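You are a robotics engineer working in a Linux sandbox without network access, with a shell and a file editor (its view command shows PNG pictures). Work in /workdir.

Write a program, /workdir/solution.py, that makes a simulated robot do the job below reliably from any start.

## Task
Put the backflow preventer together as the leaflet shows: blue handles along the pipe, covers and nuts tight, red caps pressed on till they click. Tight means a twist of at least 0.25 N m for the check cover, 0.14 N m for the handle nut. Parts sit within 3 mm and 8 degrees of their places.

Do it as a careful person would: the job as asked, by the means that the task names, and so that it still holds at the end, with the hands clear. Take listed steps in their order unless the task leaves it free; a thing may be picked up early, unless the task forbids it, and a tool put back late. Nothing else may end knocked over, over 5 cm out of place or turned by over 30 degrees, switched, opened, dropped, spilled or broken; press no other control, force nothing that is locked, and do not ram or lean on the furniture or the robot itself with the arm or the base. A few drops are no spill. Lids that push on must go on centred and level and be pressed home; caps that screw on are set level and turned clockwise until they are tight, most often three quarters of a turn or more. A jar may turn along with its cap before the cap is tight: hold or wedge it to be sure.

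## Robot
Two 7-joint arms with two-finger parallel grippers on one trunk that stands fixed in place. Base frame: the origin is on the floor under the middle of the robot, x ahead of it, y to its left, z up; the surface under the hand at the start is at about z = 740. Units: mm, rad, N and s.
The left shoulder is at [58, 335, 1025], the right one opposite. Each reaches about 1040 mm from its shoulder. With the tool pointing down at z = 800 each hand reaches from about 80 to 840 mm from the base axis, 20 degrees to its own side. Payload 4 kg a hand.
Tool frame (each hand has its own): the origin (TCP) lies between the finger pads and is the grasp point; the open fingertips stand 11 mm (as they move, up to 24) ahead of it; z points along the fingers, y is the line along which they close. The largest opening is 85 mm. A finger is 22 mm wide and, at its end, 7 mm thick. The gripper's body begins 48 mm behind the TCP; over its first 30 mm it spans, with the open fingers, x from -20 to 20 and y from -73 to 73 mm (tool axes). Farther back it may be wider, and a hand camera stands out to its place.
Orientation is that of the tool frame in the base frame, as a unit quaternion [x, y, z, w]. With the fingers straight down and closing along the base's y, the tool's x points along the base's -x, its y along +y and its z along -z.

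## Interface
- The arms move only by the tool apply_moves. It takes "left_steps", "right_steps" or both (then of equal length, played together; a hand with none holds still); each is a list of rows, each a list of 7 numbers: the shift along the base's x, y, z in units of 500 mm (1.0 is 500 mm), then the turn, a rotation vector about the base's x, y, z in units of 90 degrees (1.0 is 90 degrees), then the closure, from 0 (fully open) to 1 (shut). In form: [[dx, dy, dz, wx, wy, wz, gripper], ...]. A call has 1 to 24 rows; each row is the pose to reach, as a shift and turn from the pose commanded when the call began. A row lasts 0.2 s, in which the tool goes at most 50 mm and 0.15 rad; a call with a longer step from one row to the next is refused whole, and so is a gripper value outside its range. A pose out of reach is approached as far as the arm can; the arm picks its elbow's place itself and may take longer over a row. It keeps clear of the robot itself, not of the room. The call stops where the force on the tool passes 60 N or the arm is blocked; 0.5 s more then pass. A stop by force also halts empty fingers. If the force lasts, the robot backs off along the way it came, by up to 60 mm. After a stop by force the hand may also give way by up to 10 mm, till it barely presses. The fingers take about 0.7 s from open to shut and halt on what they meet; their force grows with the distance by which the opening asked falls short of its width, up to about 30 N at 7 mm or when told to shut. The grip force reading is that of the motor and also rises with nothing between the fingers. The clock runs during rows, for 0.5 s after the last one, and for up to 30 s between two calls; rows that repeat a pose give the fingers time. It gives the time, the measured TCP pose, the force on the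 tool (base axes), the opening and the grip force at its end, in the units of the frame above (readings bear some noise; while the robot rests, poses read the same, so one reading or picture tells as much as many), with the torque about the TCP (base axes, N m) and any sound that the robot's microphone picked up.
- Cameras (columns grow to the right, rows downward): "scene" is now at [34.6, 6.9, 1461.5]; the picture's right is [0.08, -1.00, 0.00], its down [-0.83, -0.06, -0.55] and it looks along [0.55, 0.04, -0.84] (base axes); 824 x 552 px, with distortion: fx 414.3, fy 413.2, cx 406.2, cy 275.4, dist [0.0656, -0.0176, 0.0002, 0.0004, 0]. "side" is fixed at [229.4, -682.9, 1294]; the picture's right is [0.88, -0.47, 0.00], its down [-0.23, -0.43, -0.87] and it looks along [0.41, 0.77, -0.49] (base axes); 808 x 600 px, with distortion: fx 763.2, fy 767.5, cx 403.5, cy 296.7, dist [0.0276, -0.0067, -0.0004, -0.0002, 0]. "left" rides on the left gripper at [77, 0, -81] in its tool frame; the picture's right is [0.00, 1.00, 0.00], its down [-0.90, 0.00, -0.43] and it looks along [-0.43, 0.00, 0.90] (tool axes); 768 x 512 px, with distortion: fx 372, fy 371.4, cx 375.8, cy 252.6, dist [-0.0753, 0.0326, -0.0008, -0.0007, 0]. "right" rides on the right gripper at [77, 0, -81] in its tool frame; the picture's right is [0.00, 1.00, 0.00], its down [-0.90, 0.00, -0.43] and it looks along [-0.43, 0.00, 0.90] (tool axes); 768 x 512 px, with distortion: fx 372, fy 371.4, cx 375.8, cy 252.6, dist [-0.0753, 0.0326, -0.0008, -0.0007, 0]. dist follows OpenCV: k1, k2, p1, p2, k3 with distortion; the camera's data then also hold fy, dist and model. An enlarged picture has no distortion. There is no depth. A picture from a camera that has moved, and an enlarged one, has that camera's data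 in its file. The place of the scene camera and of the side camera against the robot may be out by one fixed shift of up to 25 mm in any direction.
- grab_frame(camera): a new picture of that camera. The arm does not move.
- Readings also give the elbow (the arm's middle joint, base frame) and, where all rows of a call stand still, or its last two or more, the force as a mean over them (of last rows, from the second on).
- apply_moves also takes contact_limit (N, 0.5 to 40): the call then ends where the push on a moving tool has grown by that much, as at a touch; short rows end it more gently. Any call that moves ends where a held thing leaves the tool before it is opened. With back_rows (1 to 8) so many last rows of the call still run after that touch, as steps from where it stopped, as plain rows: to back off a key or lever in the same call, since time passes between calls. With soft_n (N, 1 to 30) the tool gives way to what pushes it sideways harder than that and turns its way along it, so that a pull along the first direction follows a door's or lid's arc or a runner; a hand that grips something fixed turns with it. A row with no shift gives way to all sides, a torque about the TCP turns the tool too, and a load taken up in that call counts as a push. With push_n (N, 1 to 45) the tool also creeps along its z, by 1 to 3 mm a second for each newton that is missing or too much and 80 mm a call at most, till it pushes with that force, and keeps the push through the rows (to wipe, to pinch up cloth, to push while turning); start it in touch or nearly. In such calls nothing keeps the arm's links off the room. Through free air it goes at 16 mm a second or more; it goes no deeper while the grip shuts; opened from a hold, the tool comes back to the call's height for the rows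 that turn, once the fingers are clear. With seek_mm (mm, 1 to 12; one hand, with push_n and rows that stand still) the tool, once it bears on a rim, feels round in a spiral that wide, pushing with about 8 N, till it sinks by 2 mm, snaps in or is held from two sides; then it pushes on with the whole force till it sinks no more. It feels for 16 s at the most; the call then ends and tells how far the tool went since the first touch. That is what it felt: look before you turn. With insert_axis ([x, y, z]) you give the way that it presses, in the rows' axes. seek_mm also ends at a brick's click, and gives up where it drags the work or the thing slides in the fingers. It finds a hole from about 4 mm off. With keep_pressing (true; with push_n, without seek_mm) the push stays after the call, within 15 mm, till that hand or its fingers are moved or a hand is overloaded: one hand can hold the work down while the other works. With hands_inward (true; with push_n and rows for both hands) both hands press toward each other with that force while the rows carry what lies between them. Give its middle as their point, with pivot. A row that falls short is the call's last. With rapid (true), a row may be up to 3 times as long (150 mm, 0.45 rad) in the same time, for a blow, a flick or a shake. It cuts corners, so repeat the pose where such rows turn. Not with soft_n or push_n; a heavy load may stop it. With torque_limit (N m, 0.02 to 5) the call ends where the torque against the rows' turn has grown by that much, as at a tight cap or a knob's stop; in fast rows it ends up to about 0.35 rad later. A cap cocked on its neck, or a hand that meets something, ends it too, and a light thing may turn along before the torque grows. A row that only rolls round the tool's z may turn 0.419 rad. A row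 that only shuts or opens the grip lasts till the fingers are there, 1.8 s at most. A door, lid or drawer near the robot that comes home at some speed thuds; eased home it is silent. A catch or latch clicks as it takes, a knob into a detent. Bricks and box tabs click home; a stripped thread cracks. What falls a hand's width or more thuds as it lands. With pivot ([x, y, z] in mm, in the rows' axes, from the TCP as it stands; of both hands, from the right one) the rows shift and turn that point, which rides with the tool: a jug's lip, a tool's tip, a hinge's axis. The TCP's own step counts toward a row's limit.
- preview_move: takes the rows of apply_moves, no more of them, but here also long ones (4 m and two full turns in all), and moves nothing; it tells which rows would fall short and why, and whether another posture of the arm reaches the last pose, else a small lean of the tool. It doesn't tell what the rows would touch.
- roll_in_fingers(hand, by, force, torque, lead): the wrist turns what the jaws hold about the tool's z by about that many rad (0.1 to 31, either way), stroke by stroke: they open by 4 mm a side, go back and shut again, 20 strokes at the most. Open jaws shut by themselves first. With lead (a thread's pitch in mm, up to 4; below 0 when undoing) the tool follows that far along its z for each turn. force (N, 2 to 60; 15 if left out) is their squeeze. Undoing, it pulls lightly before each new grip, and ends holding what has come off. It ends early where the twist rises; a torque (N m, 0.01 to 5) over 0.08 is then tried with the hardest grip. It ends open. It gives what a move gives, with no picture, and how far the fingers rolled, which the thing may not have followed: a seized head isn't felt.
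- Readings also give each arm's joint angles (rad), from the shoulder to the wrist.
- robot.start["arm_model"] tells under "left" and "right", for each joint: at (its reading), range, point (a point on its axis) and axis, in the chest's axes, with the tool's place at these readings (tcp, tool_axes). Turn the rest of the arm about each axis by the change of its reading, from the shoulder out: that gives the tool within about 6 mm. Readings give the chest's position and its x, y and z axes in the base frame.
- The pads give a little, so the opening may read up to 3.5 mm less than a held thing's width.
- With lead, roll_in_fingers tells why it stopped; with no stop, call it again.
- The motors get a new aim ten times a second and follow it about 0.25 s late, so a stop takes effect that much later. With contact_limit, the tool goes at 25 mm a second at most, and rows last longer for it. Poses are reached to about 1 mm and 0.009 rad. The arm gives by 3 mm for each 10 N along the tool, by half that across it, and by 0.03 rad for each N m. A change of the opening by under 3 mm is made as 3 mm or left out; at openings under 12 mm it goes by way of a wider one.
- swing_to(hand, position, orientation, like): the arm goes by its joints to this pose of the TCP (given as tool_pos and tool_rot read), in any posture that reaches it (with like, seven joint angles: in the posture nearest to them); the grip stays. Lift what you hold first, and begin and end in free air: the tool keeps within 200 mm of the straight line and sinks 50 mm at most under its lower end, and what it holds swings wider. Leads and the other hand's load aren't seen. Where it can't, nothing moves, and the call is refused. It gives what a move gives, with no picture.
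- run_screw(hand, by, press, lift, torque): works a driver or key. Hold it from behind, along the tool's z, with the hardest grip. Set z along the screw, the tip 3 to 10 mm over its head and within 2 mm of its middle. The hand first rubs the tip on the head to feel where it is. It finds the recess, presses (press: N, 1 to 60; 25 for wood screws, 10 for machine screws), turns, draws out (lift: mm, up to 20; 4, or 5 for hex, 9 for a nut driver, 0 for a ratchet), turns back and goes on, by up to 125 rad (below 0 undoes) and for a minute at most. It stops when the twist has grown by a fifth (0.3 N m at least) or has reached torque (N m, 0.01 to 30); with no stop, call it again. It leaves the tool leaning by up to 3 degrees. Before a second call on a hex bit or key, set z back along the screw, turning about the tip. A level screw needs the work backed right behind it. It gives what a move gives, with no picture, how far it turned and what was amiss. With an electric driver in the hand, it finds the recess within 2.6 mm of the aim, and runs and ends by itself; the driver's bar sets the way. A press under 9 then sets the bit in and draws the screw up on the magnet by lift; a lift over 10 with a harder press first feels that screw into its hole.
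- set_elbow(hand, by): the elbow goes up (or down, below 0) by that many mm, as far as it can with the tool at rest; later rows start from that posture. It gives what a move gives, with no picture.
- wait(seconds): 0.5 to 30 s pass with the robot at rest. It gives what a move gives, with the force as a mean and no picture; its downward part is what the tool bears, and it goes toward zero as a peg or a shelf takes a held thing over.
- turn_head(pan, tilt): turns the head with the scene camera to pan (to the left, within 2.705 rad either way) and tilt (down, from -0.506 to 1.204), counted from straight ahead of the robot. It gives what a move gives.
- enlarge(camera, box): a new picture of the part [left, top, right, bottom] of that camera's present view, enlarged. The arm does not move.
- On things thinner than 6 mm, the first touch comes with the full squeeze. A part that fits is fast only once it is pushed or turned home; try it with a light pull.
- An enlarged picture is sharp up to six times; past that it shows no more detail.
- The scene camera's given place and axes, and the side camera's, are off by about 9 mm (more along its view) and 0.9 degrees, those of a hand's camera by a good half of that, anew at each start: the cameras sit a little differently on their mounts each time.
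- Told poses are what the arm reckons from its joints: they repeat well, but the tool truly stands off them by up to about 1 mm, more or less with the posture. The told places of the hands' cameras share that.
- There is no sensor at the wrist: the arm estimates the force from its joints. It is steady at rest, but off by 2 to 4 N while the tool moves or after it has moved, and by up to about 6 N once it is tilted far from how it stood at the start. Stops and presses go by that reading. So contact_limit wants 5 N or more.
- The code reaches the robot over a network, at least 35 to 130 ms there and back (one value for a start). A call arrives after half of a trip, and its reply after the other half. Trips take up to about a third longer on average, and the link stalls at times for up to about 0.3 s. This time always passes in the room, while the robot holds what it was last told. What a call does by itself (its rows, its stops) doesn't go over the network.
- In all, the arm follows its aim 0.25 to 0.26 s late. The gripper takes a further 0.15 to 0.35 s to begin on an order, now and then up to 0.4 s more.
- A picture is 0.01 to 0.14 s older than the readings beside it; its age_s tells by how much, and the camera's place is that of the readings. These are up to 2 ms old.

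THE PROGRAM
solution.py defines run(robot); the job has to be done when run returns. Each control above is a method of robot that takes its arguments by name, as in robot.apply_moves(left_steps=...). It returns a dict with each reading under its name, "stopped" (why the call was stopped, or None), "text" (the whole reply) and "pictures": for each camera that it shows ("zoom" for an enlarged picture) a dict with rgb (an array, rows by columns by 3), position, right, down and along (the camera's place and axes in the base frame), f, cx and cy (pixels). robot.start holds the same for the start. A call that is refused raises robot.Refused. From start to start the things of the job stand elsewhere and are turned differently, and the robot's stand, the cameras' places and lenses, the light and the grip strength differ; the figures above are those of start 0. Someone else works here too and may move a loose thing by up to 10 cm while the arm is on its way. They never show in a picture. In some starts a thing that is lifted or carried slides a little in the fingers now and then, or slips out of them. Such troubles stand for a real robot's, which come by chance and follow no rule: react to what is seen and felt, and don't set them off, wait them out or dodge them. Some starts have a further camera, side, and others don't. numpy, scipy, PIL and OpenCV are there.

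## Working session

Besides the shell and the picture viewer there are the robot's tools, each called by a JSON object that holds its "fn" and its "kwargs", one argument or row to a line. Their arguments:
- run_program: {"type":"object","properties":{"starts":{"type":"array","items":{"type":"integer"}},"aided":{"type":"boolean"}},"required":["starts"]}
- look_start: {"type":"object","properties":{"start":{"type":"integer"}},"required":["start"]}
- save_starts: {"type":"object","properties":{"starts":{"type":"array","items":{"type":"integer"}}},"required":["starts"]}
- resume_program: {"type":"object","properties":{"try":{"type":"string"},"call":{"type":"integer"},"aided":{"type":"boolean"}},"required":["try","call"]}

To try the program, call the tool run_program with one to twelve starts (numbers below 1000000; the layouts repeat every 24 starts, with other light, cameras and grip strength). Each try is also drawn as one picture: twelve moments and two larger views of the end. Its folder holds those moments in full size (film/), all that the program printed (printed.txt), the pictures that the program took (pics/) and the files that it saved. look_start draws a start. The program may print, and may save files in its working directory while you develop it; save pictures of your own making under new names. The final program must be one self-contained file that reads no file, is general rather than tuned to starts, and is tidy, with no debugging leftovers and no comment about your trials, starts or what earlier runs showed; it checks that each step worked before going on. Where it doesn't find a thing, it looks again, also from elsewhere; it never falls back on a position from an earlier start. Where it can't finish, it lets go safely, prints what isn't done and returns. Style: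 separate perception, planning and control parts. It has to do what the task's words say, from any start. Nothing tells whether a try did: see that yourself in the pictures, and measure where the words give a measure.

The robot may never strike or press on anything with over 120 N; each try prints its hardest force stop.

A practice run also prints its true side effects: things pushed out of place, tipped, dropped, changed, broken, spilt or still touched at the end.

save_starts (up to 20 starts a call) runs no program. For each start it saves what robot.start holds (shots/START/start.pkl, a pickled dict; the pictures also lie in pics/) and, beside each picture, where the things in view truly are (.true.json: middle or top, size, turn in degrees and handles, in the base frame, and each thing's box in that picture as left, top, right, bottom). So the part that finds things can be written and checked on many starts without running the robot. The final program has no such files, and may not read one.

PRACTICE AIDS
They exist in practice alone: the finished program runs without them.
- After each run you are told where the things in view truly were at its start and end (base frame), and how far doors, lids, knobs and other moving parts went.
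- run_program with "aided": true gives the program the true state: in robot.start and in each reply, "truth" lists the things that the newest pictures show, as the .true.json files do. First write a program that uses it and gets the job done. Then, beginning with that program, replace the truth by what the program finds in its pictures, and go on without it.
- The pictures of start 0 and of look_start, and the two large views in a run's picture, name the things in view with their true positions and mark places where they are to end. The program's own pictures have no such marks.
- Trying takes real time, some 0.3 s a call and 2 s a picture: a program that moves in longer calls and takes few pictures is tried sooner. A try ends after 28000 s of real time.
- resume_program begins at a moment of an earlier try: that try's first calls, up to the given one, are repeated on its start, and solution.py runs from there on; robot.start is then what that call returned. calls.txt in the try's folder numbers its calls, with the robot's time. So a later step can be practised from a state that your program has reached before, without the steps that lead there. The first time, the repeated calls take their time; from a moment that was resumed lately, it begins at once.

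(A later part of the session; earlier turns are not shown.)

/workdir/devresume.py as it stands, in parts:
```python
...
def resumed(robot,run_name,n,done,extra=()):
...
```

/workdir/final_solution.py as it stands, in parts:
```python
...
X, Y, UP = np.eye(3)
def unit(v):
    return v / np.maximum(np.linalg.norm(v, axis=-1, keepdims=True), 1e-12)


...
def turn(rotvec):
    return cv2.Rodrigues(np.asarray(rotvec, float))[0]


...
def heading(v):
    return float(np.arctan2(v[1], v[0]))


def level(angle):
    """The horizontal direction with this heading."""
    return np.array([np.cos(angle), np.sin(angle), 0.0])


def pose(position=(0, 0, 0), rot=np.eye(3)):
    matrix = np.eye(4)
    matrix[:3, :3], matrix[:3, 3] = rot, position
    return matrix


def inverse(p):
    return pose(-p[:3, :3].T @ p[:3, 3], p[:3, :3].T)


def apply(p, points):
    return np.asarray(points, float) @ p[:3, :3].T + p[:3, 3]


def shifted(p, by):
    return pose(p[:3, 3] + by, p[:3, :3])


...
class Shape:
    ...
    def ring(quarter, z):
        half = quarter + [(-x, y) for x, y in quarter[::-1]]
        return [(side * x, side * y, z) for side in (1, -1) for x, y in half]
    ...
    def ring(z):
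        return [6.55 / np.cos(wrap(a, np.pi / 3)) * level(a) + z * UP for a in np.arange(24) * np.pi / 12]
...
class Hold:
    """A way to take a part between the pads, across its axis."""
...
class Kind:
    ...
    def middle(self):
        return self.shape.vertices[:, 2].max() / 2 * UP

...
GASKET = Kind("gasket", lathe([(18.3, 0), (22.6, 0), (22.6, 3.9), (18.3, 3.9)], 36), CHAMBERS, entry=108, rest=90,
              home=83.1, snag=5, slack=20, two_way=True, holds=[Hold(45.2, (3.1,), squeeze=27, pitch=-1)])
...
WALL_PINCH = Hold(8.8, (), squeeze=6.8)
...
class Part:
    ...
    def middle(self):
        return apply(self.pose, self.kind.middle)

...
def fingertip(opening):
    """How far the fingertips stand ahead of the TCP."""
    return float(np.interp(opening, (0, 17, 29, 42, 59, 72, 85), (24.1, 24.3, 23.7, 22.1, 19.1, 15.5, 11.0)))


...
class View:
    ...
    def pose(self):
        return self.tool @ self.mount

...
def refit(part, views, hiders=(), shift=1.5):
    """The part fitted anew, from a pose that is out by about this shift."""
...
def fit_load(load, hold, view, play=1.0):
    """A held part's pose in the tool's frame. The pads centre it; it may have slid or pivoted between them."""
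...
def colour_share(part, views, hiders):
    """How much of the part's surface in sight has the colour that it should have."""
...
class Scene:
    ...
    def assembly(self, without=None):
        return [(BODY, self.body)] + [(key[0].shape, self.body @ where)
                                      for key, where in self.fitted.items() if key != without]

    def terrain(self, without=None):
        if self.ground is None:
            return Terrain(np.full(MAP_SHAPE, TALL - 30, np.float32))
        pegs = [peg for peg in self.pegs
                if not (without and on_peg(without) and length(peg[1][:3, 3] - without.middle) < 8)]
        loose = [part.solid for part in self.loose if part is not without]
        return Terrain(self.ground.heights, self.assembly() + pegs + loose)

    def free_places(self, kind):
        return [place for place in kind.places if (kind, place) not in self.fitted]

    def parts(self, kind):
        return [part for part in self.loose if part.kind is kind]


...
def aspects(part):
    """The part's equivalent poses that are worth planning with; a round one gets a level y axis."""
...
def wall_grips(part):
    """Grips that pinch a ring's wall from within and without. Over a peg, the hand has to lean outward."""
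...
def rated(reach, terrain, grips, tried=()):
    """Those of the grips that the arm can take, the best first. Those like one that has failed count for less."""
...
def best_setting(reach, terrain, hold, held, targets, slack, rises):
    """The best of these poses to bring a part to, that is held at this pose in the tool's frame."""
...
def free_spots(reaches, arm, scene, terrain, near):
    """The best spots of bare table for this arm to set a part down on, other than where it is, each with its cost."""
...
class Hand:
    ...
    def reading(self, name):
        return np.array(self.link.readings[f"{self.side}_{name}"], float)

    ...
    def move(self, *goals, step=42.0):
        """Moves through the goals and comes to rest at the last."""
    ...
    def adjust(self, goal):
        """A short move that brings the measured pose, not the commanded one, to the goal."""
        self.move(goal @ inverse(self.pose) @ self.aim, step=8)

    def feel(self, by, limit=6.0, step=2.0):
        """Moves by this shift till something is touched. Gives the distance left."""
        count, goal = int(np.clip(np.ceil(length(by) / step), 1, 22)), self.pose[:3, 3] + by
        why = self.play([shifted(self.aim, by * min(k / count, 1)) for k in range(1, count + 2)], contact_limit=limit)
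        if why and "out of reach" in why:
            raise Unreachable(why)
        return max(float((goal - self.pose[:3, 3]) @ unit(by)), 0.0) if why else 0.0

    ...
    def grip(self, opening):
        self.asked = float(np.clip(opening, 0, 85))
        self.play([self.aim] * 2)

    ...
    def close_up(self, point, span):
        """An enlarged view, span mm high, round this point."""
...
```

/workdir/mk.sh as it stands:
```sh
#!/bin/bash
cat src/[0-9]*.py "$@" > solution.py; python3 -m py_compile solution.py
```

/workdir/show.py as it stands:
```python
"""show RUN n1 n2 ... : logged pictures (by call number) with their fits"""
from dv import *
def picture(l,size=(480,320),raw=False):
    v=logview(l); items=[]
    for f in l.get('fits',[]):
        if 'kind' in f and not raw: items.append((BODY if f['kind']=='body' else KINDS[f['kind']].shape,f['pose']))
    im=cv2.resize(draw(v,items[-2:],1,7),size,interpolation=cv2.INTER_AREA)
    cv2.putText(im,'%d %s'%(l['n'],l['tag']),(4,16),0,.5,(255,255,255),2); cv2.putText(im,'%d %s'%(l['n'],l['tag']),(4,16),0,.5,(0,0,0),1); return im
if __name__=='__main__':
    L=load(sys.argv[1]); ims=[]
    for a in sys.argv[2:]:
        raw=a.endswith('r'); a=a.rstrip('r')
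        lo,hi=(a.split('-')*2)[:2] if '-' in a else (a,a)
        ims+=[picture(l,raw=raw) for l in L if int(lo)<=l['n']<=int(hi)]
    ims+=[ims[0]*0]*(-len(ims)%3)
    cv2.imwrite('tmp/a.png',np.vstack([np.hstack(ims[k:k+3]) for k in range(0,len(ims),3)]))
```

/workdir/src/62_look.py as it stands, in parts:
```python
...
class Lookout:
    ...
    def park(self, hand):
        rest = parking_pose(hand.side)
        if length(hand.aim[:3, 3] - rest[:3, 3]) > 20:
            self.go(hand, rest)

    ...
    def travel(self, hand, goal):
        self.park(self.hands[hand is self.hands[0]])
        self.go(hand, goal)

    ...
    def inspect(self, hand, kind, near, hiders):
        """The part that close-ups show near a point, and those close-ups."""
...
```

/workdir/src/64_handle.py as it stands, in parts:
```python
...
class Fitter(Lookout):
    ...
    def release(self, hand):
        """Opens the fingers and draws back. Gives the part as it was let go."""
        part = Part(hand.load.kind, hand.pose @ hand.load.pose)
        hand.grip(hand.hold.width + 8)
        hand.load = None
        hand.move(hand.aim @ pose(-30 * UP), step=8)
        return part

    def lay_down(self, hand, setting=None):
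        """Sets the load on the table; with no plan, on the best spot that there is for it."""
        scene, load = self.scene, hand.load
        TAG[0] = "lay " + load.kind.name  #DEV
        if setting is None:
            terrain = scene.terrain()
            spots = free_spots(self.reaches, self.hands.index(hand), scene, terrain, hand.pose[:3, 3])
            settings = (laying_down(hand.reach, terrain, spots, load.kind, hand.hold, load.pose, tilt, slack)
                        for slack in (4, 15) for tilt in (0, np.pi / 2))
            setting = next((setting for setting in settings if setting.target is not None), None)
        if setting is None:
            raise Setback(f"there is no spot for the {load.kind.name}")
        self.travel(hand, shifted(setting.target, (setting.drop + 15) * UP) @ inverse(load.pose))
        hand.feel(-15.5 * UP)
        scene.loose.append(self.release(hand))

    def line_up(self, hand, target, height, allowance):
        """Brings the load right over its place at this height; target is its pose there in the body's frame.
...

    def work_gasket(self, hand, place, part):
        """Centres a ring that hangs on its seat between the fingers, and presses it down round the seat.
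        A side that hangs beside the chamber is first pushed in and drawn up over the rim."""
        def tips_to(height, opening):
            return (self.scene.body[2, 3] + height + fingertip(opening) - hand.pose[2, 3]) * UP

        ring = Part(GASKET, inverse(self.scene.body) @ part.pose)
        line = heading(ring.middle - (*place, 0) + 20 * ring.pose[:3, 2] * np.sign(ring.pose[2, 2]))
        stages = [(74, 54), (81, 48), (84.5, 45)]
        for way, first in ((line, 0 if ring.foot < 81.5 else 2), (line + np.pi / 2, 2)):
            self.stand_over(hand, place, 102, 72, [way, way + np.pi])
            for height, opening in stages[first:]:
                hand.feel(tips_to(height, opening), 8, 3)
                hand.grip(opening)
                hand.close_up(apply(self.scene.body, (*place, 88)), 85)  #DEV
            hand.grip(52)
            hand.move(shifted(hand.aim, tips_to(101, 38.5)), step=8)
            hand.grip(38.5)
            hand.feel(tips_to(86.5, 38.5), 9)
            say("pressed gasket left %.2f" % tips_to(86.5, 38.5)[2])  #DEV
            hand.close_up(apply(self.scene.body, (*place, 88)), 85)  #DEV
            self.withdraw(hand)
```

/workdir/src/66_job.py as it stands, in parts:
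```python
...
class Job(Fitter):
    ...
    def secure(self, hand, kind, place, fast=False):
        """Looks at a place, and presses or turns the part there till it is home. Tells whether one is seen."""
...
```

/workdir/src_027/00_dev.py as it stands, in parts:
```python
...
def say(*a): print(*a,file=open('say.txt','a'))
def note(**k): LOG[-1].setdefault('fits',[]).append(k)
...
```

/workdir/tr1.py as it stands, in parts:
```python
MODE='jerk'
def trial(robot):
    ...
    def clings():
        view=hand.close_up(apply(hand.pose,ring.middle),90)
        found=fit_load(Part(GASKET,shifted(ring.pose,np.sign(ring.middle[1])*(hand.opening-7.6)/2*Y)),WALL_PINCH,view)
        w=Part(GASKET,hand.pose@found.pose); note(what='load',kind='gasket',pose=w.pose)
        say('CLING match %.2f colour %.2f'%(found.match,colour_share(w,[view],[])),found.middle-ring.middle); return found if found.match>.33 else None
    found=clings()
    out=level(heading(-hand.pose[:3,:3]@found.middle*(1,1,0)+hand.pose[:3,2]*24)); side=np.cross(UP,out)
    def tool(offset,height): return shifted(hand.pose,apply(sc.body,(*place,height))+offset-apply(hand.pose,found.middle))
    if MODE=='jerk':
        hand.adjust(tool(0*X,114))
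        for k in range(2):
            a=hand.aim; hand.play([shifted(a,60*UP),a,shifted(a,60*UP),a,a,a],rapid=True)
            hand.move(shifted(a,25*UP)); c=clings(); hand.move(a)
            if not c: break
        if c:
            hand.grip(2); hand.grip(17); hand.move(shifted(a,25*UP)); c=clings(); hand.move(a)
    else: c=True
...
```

```bash
cd /workdir; cut -c1-200 runs/033_start73/say.txt; rm -f tmp/a.png; python3 show.py 033_start73 1-24
```

```text
CLING match 0.59 colour 0.71 [-0.32 -5.58  0.45]
  .2 784.5  right_s=5 [520.5, 46.4, 873.0] F[-1.1, 1.4, 0.4] T0.09 o17.3/0.0 q[-0.9, 1.1, -0.4]
  .3 786.4  rapid=True right_s=6 [520.7, 46.3, 873.6] F[-1.5, 1.2, 0.3] T0.12 o17.3/0.1 q[-0.9, 1.1, -0.5]
  .4 787.5  right_s=3 [520.3, 46.2, 898.4] F[-0.1, 1.1, 0.4] T0.07 o17.3/0.0 q[-0.9, 1.2, -0.4]
CLING match 0.59 colour 0.72 [-0.15 -5.61  0.2 ]
  .6 788.8  right_s=3 [520.7, 46.3, 873.3] F[0.3, 1.1, 1.7] T0.07 o17.3/0.1 q[-0.9, 1.1, -0.4]
  .7 790.6  rapid=True right_s=6 [520.9, 45.9, 873.1] F[-1.2, 0.8, 0.1] T0.06 o17.3/0.0 q[-0.9, 1.1, -0.4]
  .8 791.8  right_s=3 [520.7, 46.0, 898.2] F[-0.4, 0.9, 0.2] T0.06 o17.3/0.1 q[-0.9, 1.2, -0.4]
CLING match 0.57 colour 0.73 [-0.07 -5.55  0.03]
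  .10 793.1  right_s=3 [520.6, 45.9, 872.8] F[0.0, 1.9, 0.2] T0.09 o17.3/0.0 q[-0.9, 1.1, -0.5]
  .11 794.7  right_s=2 [520.6, 46.0, 872.9] F[0.2, 1.8, 0.2] T0.1 o7.2/38.0 q[-0.9, 1.1, -0.5]
  .12 796.1  right_s=2 [520.6, 45.9, 872.9] F[0.2, 1.9, 0.3] T0.1 o16.7/0.0 q[-0.9, 1.1, -0.5]
  .13 797.3  right_s=3 [520.4, 46.3, 897.9] F[-1.1, 0.1, 1.1] T0.04 o16.7/0.1 q[-0.9, 1.2, -0.4]
CLING match 0.59 colour 0.70 [-0.09 -5.55 -0.11]
  .15 798.6  right_s=3 [520.6, 46.2, 873.1] F[-0.7, 1.2, 1.0] T-0.02 o16.7/0.1 q[-0.9, 1.1, -0.4]
  .16 799.8  right_s=3 [523.0, 41.7, 873.4] F[-1.1, 1.2, 1.1] T-0.11 o16.7/0.0 q[-0.9, 1.1, -0.4]
  .17 802.3  contact=6.0 right_s=10 [522.7, 40.8, 855.7] F[0.5, 1.3, 1.8] T0.03 o16.7/0.1 q[-0.8, 1.1, -0.4]
  .19 804.4  right_s=7 [536.0, 46.7, 855.5] F[-0.6, -0.3, 2.1] T0.0 o16.7/0.1 q[-0.8, 1.1, -0.4]
  .21 806.5  right_s=7 [523.4, 41.4, 856.3] F[0.1, 0.8, 1.3] T0.06 o16.7/0.2 q[-0.8, 1.1, -0.4]
  .23 808.6  right_s=7 [529.4, 31.1, 889.8] F[-0.2, -0.1, -0.2] T0.02 o16.7/0.1 q[-0.9, 1.2, -0.4]
CLING match 0.58 colour 0.71 [-0.25 -5.62 -0.11]
  .25 810.3  right_s=2 [529.3, 31.1, 889.6] F[0.0, -0.1, -0.1] T0.03 o60.8/0.0 q[-0.9, 1.2, -0.4]
  at place gasket [ 1.18 -0.1  -1.25] tilt 1.3 yaw -1 match 0.00 no
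  .27 812.1  right_s=5 [495.2, 70.4, 925.6] F[-1.5, 1.8, -0.2] T0.02 o60.8/0.1 q[-0.7, 1.3, -0.7]
  .29 817.4  right_s=23 [498.2, 77.2, 926.1] F[-0.8, 0.9, 1.3] T0.07 o60.8/0.0 q[-1.1, 1.5, 1.4]
inspect gasket [508.52  74.18 824.28] moved [ 1.64 -0.03 -3.39] foot 822.3 tilt 0.0 match 0.00 out 0.00
  .31 823.3  right_s=23 [503.2, 69.8, 926.1] F[-0.5, 0.5, 1.0] T0.11 o60.8/0.1 q[-0.6, 1.1, -1.0]
  .32 827.3  right_s=17 [505.5, 65.4, 925.7] F[-0.4, 1.6, 1.9] T0.0 o60.8/0.0 q[-0.3, 1.0, -2.5]
inspect gasket [506.65  73.87 823.58] moved [-0.24 -0.33 -4.1 ] foot 821.5 tilt 0.4 match 0.00 out 0.00
  at place gasket [-0.11 -0.34 -1.05] tilt 0.6 yaw -1 match 0.00 no
  at place gasket [-0.12 -0.37 -1.1 ] tilt 0.6 yaw 21 match 0.00 no
SECURE False [(-42, 0)]
```

View /workdir/tmp/a.png

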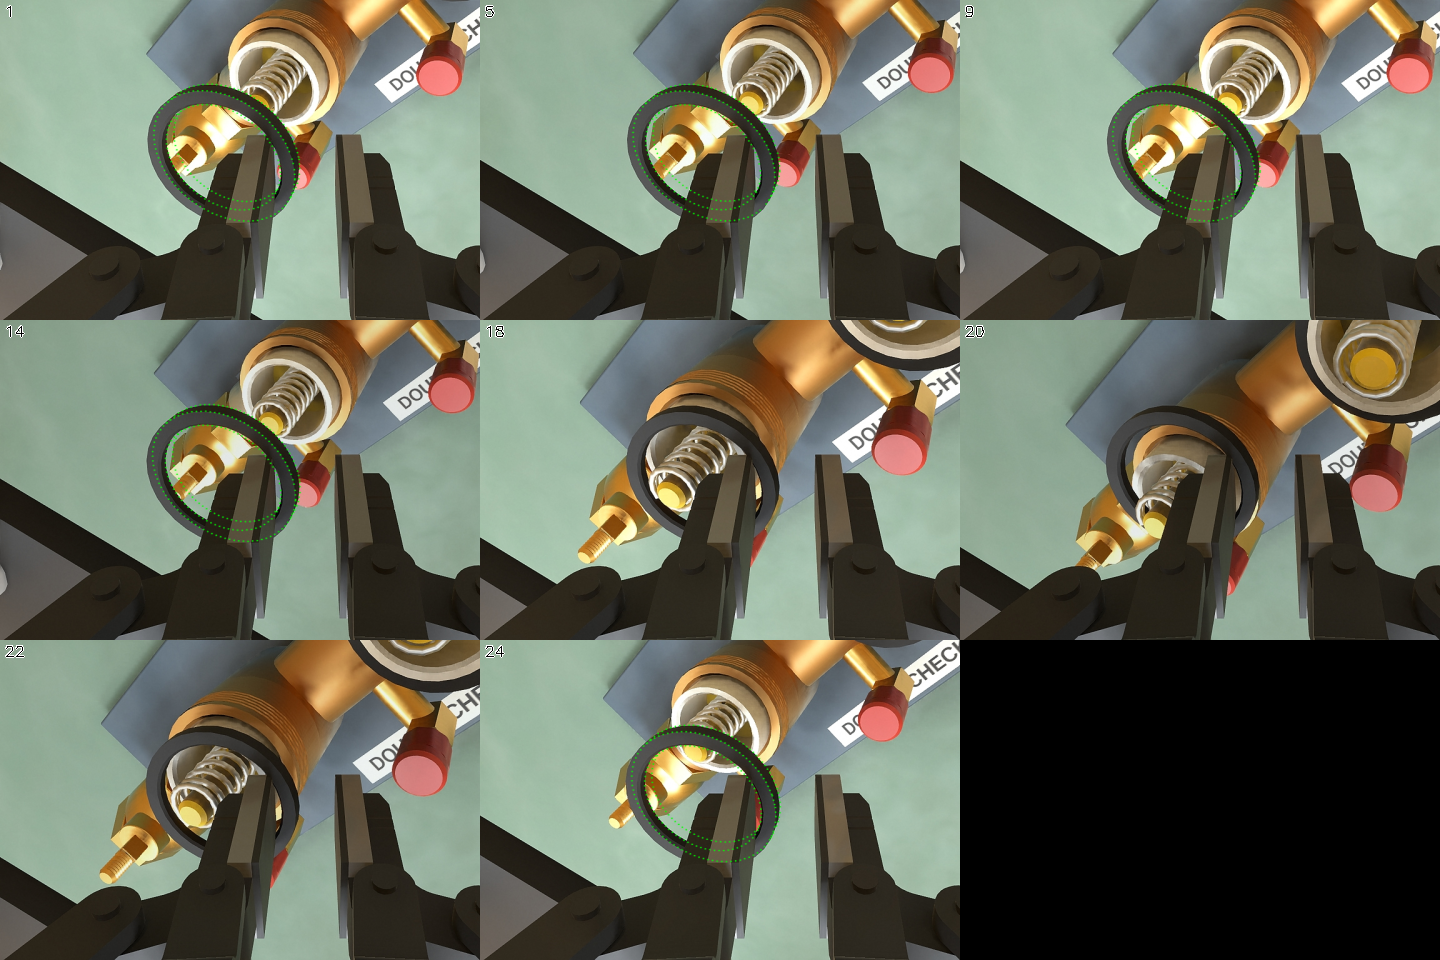

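```bash
cd /workdir && python3 - <<'E'
s=open('tr1.py').read()
s=s[:s.index("    if MODE=='jerk':")]+'''    if MODE=='seat':
        hand.adjust(tool(10*out,114)); hand.feel(-29*UP,8); a=hand.aim
        hand.close_up(apply(hand.pose,ring.middle),90)
        hand.move(a@pose(-40*UP),step=8); c=clings()
        if c: found=c
        else: hand.grip(60); say('SECURE',job.secure(hand,GASKET,place),sc.free_places(GASKET)); return
    held=found.pose; far=unit(apply(inverse(held),fingertip(8)*UP)*(-1,-1,0)); terrain=sc.terrain()
    spot=free_spots(job.reaches,1,sc,terrain,hand.pose[:3,3])[0][1]; rot=turn(np.radians(50)*np.cross(UP,far))
    lift=-(GASKET.shape.vertices@rot[2]).min()
    targets=[pose(spot+lift*UP,turn(np.radians(yaw)*UP)@rot) for yaw in range(0,360,30)]
    st=best_setting(hand.reach,terrain,Hold(17,()),held,targets,4,[25]); say(st)
    job.travel(hand,shifted(st.target,15*UP)@inverse(held)); hand.feel(-15*UP); way=st.target[:3,:3]@far
    for k in range(3):
        hand.feel(6*way,10); hand.close_up(apply(hand.pose,ring.middle),90)
    hand.move(hand.aim@pose(-40*UP),step=8); clings()
'''
open('tr1.py','w').write(s.replace("MODE='jerk'","MODE='seat'"))
E
./mk.sh devresume.py tr1.py
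```

```text
(no output)
```

{"fn": "resume_program", "kwargs": {
  "try": "031_start73",
  "call": 443
}}

```text
start 73: the program ran to its end; ended at 862 s after 52 calls; force stops 0; side effects: none; picture: runs/034_start73/film.png
truly, at the start (base frame, mm): backflow preventer middle [551.0, 56.0, 785.0], turned -20.0 degrees; check seat middle [396.0, 406.0, 755.0], turned 119.0 degrees; check poppet middle [580.0, 430.0, 772.0], turned -175.0 degrees; check spring middle [394.0, 234.0, 756.0], turned 176.0 degrees; cover gasket middle [621.0, 287.0, 761.0], turned -91.0 degrees; tee handle middle [624.0, 437.0, 754.0], turned -91.0 degrees; check seat middle [545.0, -200.0, 765.0], turned -90.0 degrees; check poppet middle [545.0, -270.0, 776.0], turned -90.0 degrees; check spring middle [335.0, -210.0, 756.0], turned 142.0 degrees; cover gasket middle [615.0, -200.0, 761.0], turned -90.0 degrees; tee handle middle [730.0, -177.0, 755.0], turned 100.0 degrees; check cover middle [622.0, 362.0, 768.0], turned -91.0 degrees; handle nut middle [689.0, 435.0, 760.0], turned -91.0 degrees; test cock cap middle [707.0, 480.0, 757.0], turned -104.0 degrees; check cover middle [615.0, -275.0, 769.0], turned -90.0 degrees; handle nut middle [680.0, -350.0, 761.0], turned -90.0 degrees
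truly, at the end (base frame, mm): backflow preventer middle [545.0, 60.0, 785.0], turned -21.0 degrees; check seat middle [585.0, 45.0, 817.0], turned 68.0 degrees; check poppet middle [506.0, 74.0, 825.0], turned 137.0 degrees; check spring middle [585.0, 46.0, 830.0], turned 153.0 degrees; cover gasket middle [584.0, 44.0, 825.0], turned -97.0 degrees; tee handle middle [624.0, 437.0, 754.0], turned -91.0 degrees; check seat middle [506.0, 75.0, 817.0], turned -66.0 degrees; check poppet middle [585.0, 45.0, 825.0], turned -52.0 degrees; check spring middle [507.0, 74.0, 830.0], turned 148.0 degrees; cover gasket middle [506.0, 75.0, 825.0], turned -56.0 degrees; tee handle middle [729.0, -176.0, 755.0], turned 100.0 degrees; check cover middle [622.0, 362.0, 768.0], turned -91.0 degrees; handle nut middle [689.0, 435.0, 760.0], turned -91.0 degrees; test cock cap middle [531.0, 22.0, 804.0], turned -151.0 degrees; check cover middle [614.0, -275.0, 769.0], turned -90.0 degrees; handle nut middle [680.0, -350.0, 761.0], turned -90.0 degrees
```

```bash
cd /workdir; cut -c1-200 runs/034_start73/say.txt; rm -f tmp/a.png; python3 show.py 034_start73 2-24
```

```text
CLING match 0.58 colour 0.71 [-0.24 -5.56  0.32]
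  .2 784.5  right_s=5 [524.7, 37.0, 873.0] F[-0.8, 1.8, 0.9] T0.1 o17.3/0.0 q[-0.9, 1.1, -0.4]
  .3 788.3  contact=8 right_s=16 [524.6, 36.9, 844.0] F[0.4, 0.6, 0.6] T0.16 o17.3/0.0 q[-0.8, 1.1, -0.4]
  .5 790.4  right_s=7 [531.7, 25.7, 882.1] F[-0.7, 0.9, -0.2] T-0.07 o17.3/0.1 q[-0.9, 1.2, -0.4]
CLING match 0.20 colour 0.06 [-1.03 -5.86  0.04]
  .7 792.1  right_s=2 [531.6, 25.8, 881.8] F[-0.7, 0.9, -0.3] T-0.09 o59.9/0.1 q[-0.9, 1.2, -0.4]
  at place gasket [ 1.15 -0.3  -1.09] tilt 2.1 yaw -1 match 0.55 HOME
  .9 793.9  right_s=5 [494.6, 70.2, 925.5] F[-0.4, 1.2, 0.9] T0.08 o59.9/0.1 q[-0.7, 1.3, -0.7]
  .11 799.2  right_s=23 [498.6, 77.8, 926.0] F[-0.2, 1.8, 0.7] T0.03 o59.9/0.0 q[-1.1, 1.5, 1.4]
inspect gasket [511.35  65.49 830.97] moved [ 4.47 -8.72  3.29] foot 818.8 tilt 27.5 match 0.54 out 0.67
  .13 805.1  right_s=23 [503.1, 70.7, 926.1] F[-1.4, 0.9, 0.8] T0.01 o59.9/0.1 q[-0.7, 1.1, -1.0]
  .14 809.0  right_s=17 [505.3, 65.8, 925.6] F[-0.7, -0.2, 1.1] T-0.02 o59.9/0.0 q[-0.3, 1.0, -2.5]
inspect gasket [511.36  65.32 830.93] moved [ 4.47 -8.88  3.25] foot 818.8 tilt 27.5 match 0.58 out 0.71
  at place gasket [-0.3  -0.27 -1.42] tilt 0.6 yaw -2 match 0.44 HOME
  at place gasket [ 6.66 -6.13  6.45] tilt 27.7 yaw 23 match 0.58 no
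  .16 814.9  right_s=23 [506.9, 74.2, 856.9] F[-0.2, 0.7, 0.9] T0.05 o72.0/0.0 q[-0.7, 1.2, -0.6]
body [ 0.02  0.09 -0.04] [ 0.02 -0.01 -0.02] z 739.62 match 0.72
  .18 816.2  right_s=3 [507.0, 74.2, 857.1] F[-0.1, 0.5, 0.8] T0.04 o72.0/0.1 q[-0.7, 1.2, -0.6]
  .19 818.6  contact=8 right_s=9 [507.1, 73.8, 833.9] F[-0.1, 1.0, 1.5] T0.17 o72.0/0.0 q[-0.7, 1.2, -0.6]
  .20 820.0  right_s=2 [507.5, 73.4, 833.7] F[0.5, -0.2, 1.7] T0.17 o54.0/1.3 q[-0.7, 1.2, -0.6]
  .22 821.5  contact=8 right_s=4 [506.8, 74.3, 841.9] F[-0.6, 1.4, -0.2] T0.11 o54.0/0.1 q[-0.7, 1.2, -0.6]
  .23 822.6  right_s=2 [507.6, 73.4, 842.6] F[-0.5, -0.3, 0.6] T0.08 o48.1/0.6 q[-0.7, 1.2, -0.6]
  .25 823.9  contact=8 right_s=3 [507.1, 74.1, 845.0] F[-0.8, 1.3, -0.3] T0.12 o48.1/0.1 q[-0.7, 1.2, -0.6]
  .26 825.4  right_s=2 [507.1, 73.9, 844.9] F[-0.8, 1.2, -0.4] T0.11 o44.8/0.2 q[-0.7, 1.2, -0.6]
  .28 826.9  right_s=2 [507.1, 73.9, 844.9] F[-0.8, 1.3, -0.3] T0.11 o52.0/0.1 q[-0.7, 1.2, -0.6]
  .29 828.5  right_s=5 [507.1, 73.9, 863.3] F[-1.2, 0.4, 0.7] T0.06 o52.0/0.1 q[-0.7, 1.2, -0.6]
  .30 829.9  right_s=2 [507.1, 73.9, 863.3] F[-1.2, 0.4, 0.9] T0.06 o38.9/0.0 q[-0.7, 1.2, -0.6]
  .31 832.2  contact=9 right_s=9 [507.1, 73.9, 850.0] F[-1.8, 0.6, 3.8] T0.06 o39.2/0.7 q[-0.7, 1.2, -0.6]
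pressed gasket left -1.35
  .33 834.1  right_s=6 [507.1, 73.9, 883.6] F[0.1, 1.4, 0.9] T0.06 o38.9/0.0 q[-0.7, 1.3, -0.6]
  .34 835.5  right_s=2 [507.1, 73.9, 883.5] F[0.2, 1.3, 1.0] T0.06 o59.9/0.1 q[-0.7, 1.3, -0.6]
  .35 839.7  right_s=18 [506.6, 74.1, 857.4] F[-0.1, 0.4, 1.4] T0.08 o72.0/0.0 q[-0.4, 1.2, -2.0]
body [-0.25  0.17  0.2 ] [ 0.15 -0.1  -0.14] z 739.82 match 0.70
  .37 841.0  right_s=3 [506.6, 74.1, 857.5] F[-0.1, 0.5, 1.4] T0.09 o72.0/0.1 q[-0.4, 1.2, -2.0]
  .38 842.6  contact=8 right_s=5 [507.1, 74.3, 845.5] F[0.2, 0.2, 1.1] T0.15 o72.0/0.1 q[-0.4, 1.1, -2.0]
  .39 844.2  right_s=2 [507.2, 74.4, 845.7] F[0.5, 0.3, 1.4] T0.15 o45.2/1.1 q[-0.4, 1.1, -2.0]
  .41 845.7  right_s=2 [507.1, 74.4, 845.7] F[0.4, 0.1, 1.1] T0.15 o52.0/0.1 q[-0.4, 1.1, -2.0]
  .42 847.3  right_s=5 [507.0, 74.3, 863.6] F[-0.7, 0.4, 1.0] T0.0 o52.0/0.0 q[-0.4, 1.2, -2.0]
  .43 848.7  right_s=2 [507.0, 74.3, 863.5] F[-0.7, 0.5, 1.1] T0.0 o38.0/0.1 q[-0.4, 1.2, -2.0]
  .44 851.1  contact=9 right_s=9 [506.9, 73.8, 850.2] F[0.3, 0.6, 4.6] T0.09 o38.0/0.4 q[-0.4, 1.1, -2.0]
pressed gasket left -1.35
  .46 853.0  right_s=6 [507.4, 73.8, 883.7] F[0.0, 1.6, 0.7] T-0.07 o38.0/0.1 q[-0.4, 1.2, -2.0]
  .47 854.3  right_s=2 [507.3, 73.7, 883.6] F[-0.1, 1.6, 0.7] T-0.07 o59.9/0.0 q[-0.4, 1.2, -2.0]
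  at place gasket [ 0.33 -0.16  0.81] tilt 0.6 yaw 1 match 0.70 HOME
  .49 855.9  right_s=4 [500.4, 85.1, 925.3] F[-1.2, 2.3, 1.4] T-0.01 o59.9/0.0 q[-0.4, 1.3, -2.0]
  .51 861.5  right_s=23 [508.3, 82.9, 925.8] F[-1.3, 0.7, 1.4] T0.06 o59.9/0.0 q[-0.8, 1.8, 0.4]
inspect gasket [506.89  74.49 826.11] moved [ 0.21  0.19 -1.75] foot 824.2 tilt 0.0 match 0.76 out 0.49
  at place gasket [0.34 0.13 2.04] tilt 1.1 yaw -1 match 0.68 HOME
  at place gasket [0.12 0.26 1.25] tilt 0.0 yaw 20 match 0.76 HOME
SECURE True []
```

View /workdir/tmp/a.png

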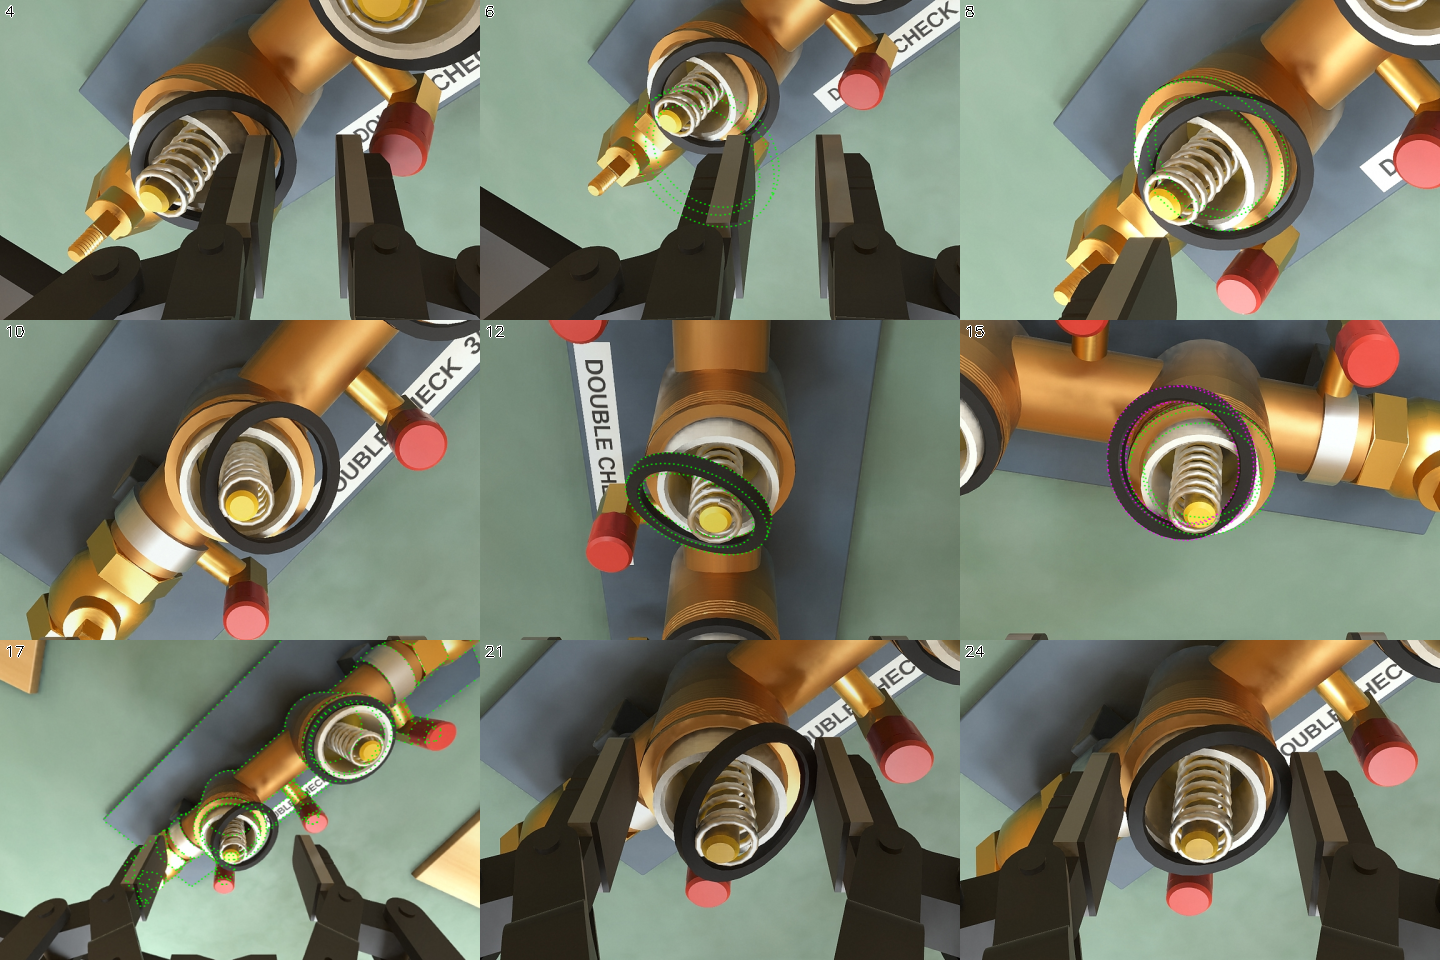

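```bash
cd /workdir && cp -r src src_034 && python3 - <<'E'
import re
def sub(f,a,b):
    s=open(f).read(); assert s.count(a)==1,(f,a,s.count(a)); open(f,'w').write(s.replace(a,b))
sub('src/64_handle.py','''    def work_gasket(self''','''    def shed_ring(self, hand, ring, place):
        """A ring may cling to the finger within it. Then it is pressed on the seat while that finger passes outside.
        ring is the part as it was pinched, in the tool's frame."""
        guess = Part(GASKET, shifted(ring.pose, np.sign(ring.middle[1]) * (hand.opening - 7) / 2 * Y))
        for _ in range(3):
            view = hand.close_up(apply(hand.pose, ring.middle), 90)
            found = fit_load(guess, WALL_PINCH, view)
            seen = Part(GASKET, hand.pose @ found.pose)
            say("cling match %.2f colour %.2f" % (found.match, colour_share(seen, [view], ())))  #DEV
            if found.match * colour_share(seen, [view], ()) < 0.2:
                return
            out = level(heading(apply(hand.pose, fingertip(0) * UP) - seen.middle))
            hand.adjust(shifted(hand.pose, apply(self.scene.body, (*place, 114)) + 10 * out - seen.middle))
            hand.feel(-29 * UP, 8)
            hand.move(hand.aim @ pose(-40 * UP), step=8)

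    def work_gasket(self''')
sub('src/66_job.py','''            self.release(hand)
            hand.grip(60)
''','''            load = hand.load
            self.release(hand)
            if kind is GASKET:
                self.shed_ring(hand, load, place)
            hand.grip(60)
''')
E
cat > tr1.py <<'E'
def trial(robot):
    job=resumed(robot,'031_start70',107,[]); sc=job.scene; rng=np.random.default_rng(1)
    for seen in sorted(sc.parts(GASKET),key=lambda p:p.middle[1]):
        hand=job.hands[int(seen.middle[1]<0)]; hand.asked=40.
        part,views=job.inspect(hand,GASKET,seen.middle,sc.assembly()); sc.loose.remove(seen)
        grips=[g for g in rated(hand.reach,sc.terrain(),wall_grips(next(aspects(part))))][:4]
        for k,(s,extra) in enumerate([(1,3),(1,0),(1,6),(1,3),(0,3),(2,3),(0,6),(2,6),(0,0)]):
            g=grips[k//3%len(grips)]; out=level(heading(g.pose[:3,3]-part.middle)); tool=shifted(g.pose,-s*out)
            hand.asked=15.; job.travel(hand,shifted(tool@pose(-18*UP),3*UP))
            hand.adjust(shifted(tool@pose(-18*UP),3*UP)); hand.feel(tool[:3,3]+3*UP-hand.pose[:3,3],step=4); hand.feel(-(6+extra)*UP,25,1)
            z0=hand.pose[2,3]; hand.grip(2); shut=hand.pose; o=hand.opening,float(hand.reading('finger_force')),hand.reading('wrist_force')[2]
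            hand.feel((25+extra)*UP,25,3); up=hand.aim
            view=hand.close_up(apply(hand.pose,(inverse(shut)@g.part.pose@pose(GASKET.middle))[:3,3]),90)
            f=max((fit_load(Part(GASKET,inverse(shut)@shifted(g.part.pose,d*UP-d*.5*out)),WALL_PINCH,view) for d in (0,1.5,3)),key=lambda f:f.match)
            note(what='load',kind='gasket',pose=hand.pose@f.pose)
            w=hand.pose@f.pose; edge=apply(w,14.6*unit((w[:3,:3].T@out)*(1,1,0))+3.9*UP)
            eng=fingertip(8.8)-apply(inverse(hand.pose),edge)[2]
            try: hand.move(shifted(up,60*UP+60*Y),up)
            except Setback as e: say('lost',e)
            say('CYCLE',hand.side,'s',s,'extra',extra,'z %.1f %.1f'%(z0,shut[2,3]),'o %.1f/%.0f Fz %.1f'%o,'-> %.1f'%hand.opening,'eng %.1f'%eng,'tilt %.1f match %.2f'%(np.degrees(Part(GASKET,w).tilt),f.match))
            if hand.opening<6.8: break
            goal=shifted(hand.pose,(part.middle-(hand.pose@f.pose@pose(GASKET.middle))[:3,3])*(1,1,0))
            hand.adjust(goal); hand.feel((shut[2,3]-hand.pose[2,3])*UP,5,3); hand.grip(17); hand.move(hand.aim@pose(-25*UP),step=8)
            view=hand.close_up(part.middle,85); back=refit(g.part,[view],shift=.7); say('  back',back.middle-part.middle,'%.2f'%back.match)
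        hand.grip(17); job.park(hand)
E
./mk.sh devresume.py tr1.py
```

```text
(no output)
```

{"fn": "resume_program", "kwargs": {
  "try": "031_start70",
  "call": 107
}}

```text
start 70: the program ran to its end; ended at 362 s after 110 calls; force stops 0; side effects: none; picture: runs/035_start70/film.png
truly, at the start (base frame, mm): backflow preventer middle [649.0, -11.0, 785.0], turned 33.0 degrees; check seat middle [541.0, 356.0, 762.0], turned -17.0 degrees; check poppet middle [498.0, 286.0, 763.0], turned 122.0 degrees; check spring middle [527.0, 428.0, 747.0], turned -92.0 degrees; cover gasket middle [665.0, 230.0, 761.0], turned -90.0 degrees; tee handle middle [711.0, 445.0, 751.0], turned -38.0 degrees; check seat middle [587.0, -253.0, 764.0], turned -132.0 degrees; check poppet middle [570.0, -177.0, 763.0], turned 10.0 degrees; check spring middle [483.0, -225.0, 756.0], turned -147.0 degrees; cover gasket middle [660.0, -238.0, 761.0], turned -91.0 degrees; tee handle middle [775.0, -345.0, 754.0], turned 125.0 degrees; check cover middle [665.0, 305.0, 768.0], turned -90.0 degrees; handle nut middle [730.0, 380.0, 760.0], turned -90.0 degrees; test cock cap middle [732.0, 347.0, 757.0], turned -116.0 degrees; check cover middle [659.0, -313.0, 768.0], turned -91.0 degrees; handle nut middle [722.0, -390.0, 760.0], turned -91.0 degrees
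truly, at the end (base frame, mm): backflow preventer middle [567.0, 24.0, 785.0], turned 33.0 degrees; check seat middle [536.0, 357.0, 761.0], turned -18.0 degrees; check poppet middle [498.0, 286.0, 763.0], turned 122.0 degrees; check spring middle [527.0, 428.0, 747.0], turned -92.0 degrees; cover gasket middle [620.0, 209.0, 751.0], turned 46.0 degrees; tee handle middle [710.0, 446.0, 750.0], turned -38.0 degrees; check seat middle [582.0, -261.0, 764.0], turned -131.0 degrees; check poppet middle [567.0, -168.0, 763.0], turned 9.0 degrees; check spring middle [483.0, -225.0, 756.0], turned -147.0 degrees; cover gasket middle [653.0, -244.0, 761.0], turned -110.0 degrees; tee handle middle [772.0, -348.0, 754.0], turned 127.0 degrees; check cover middle [662.0, 304.0, 768.0], turned -91.0 degrees; handle nut middle [728.0, 379.0, 760.0], turned -91.0 degrees; test cock cap middle [730.0, 346.0, 757.0], turned -117.0 degrees; check cover middle [655.0, -320.0, 768.0], turned -90.0 degrees; handle nut middle [720.0, -394.0, 760.0], turned -90.0 degrees
```

```bash
cd /workdir; grep -v '^  \.' runs/035_start70/say.txt | cut -c1-220
```

```text
inspect gasket [ 661.17 -238.08  761.11] moved [ 0.52 -1.08  2.96] foot 759.2 tilt 0.0 match 0.63 out 0.75
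CYCLE right s 1 extra 3 z 776.5 778.7 o 7.5/18 Fz 12.9 -> 7.5 eng 1.8 tilt 2.4 match 0.49
  back [ 0.19  0.26 -0.23] 0.66
CYCLE right s 1 extra 0 z 776.2 778.8 o 7.5/30 Fz 6.8 -> 7.5 eng 1.8 tilt 2.7 match 0.50
  back [ 0.26 -0.51 -0.37] 0.66
CYCLE right s 1 extra 6 z 776.3 778.8 o 7.5/28 Fz 17.9 -> 4.8 eng 3.3 tilt 1.1 match 0.15
inspect gasket [665.36 229.88 760.71] moved [-2.74 -3.12 -0.3 ] foot 758.8 tilt 0.0 match 0.64 out 0.71
CYCLE left s 1 extra 3 z 776.2 778.7 o 7.2/32 Fz 12.5 -> 7.2 eng 2.2 tilt 3.7 match 0.33
  back [ 0.73 -1.08  0.04] 0.50
CYCLE left s 1 extra 0 z 776.3 778.6 o 7.5/21 Fz 8.6 -> 7.2 eng 1.8 tilt 1.4 match 0.48
  back [-0.04  0.17 -0.1 ] 0.57
CYCLE left s 1 extra 6 z 776.1 778.6 o 7.5/20 Fz 17.1 -> 7.5 eng 2.4 tilt 3.5 match 0.49
  back [ 0.28  0.38 -0.07] 0.57
CYCLE left s 1 extra 3 z 776.1 778.5 o 8.1/22 Fz 13.3 -> 8.1 eng 1.8 tilt 1.4 match 0.52
  back [-0.23  0.15  0.12] 0.62
lost stopped in row 5 (left hand): the held thing left the tool; the commanded pose is now the measured one
CYCLE left s 0 extra 3 z 776.2 778.4 o 8.1/31 Fz 11.4 -> 2.1 eng 4.4 tilt 4.8 match 0.14
```

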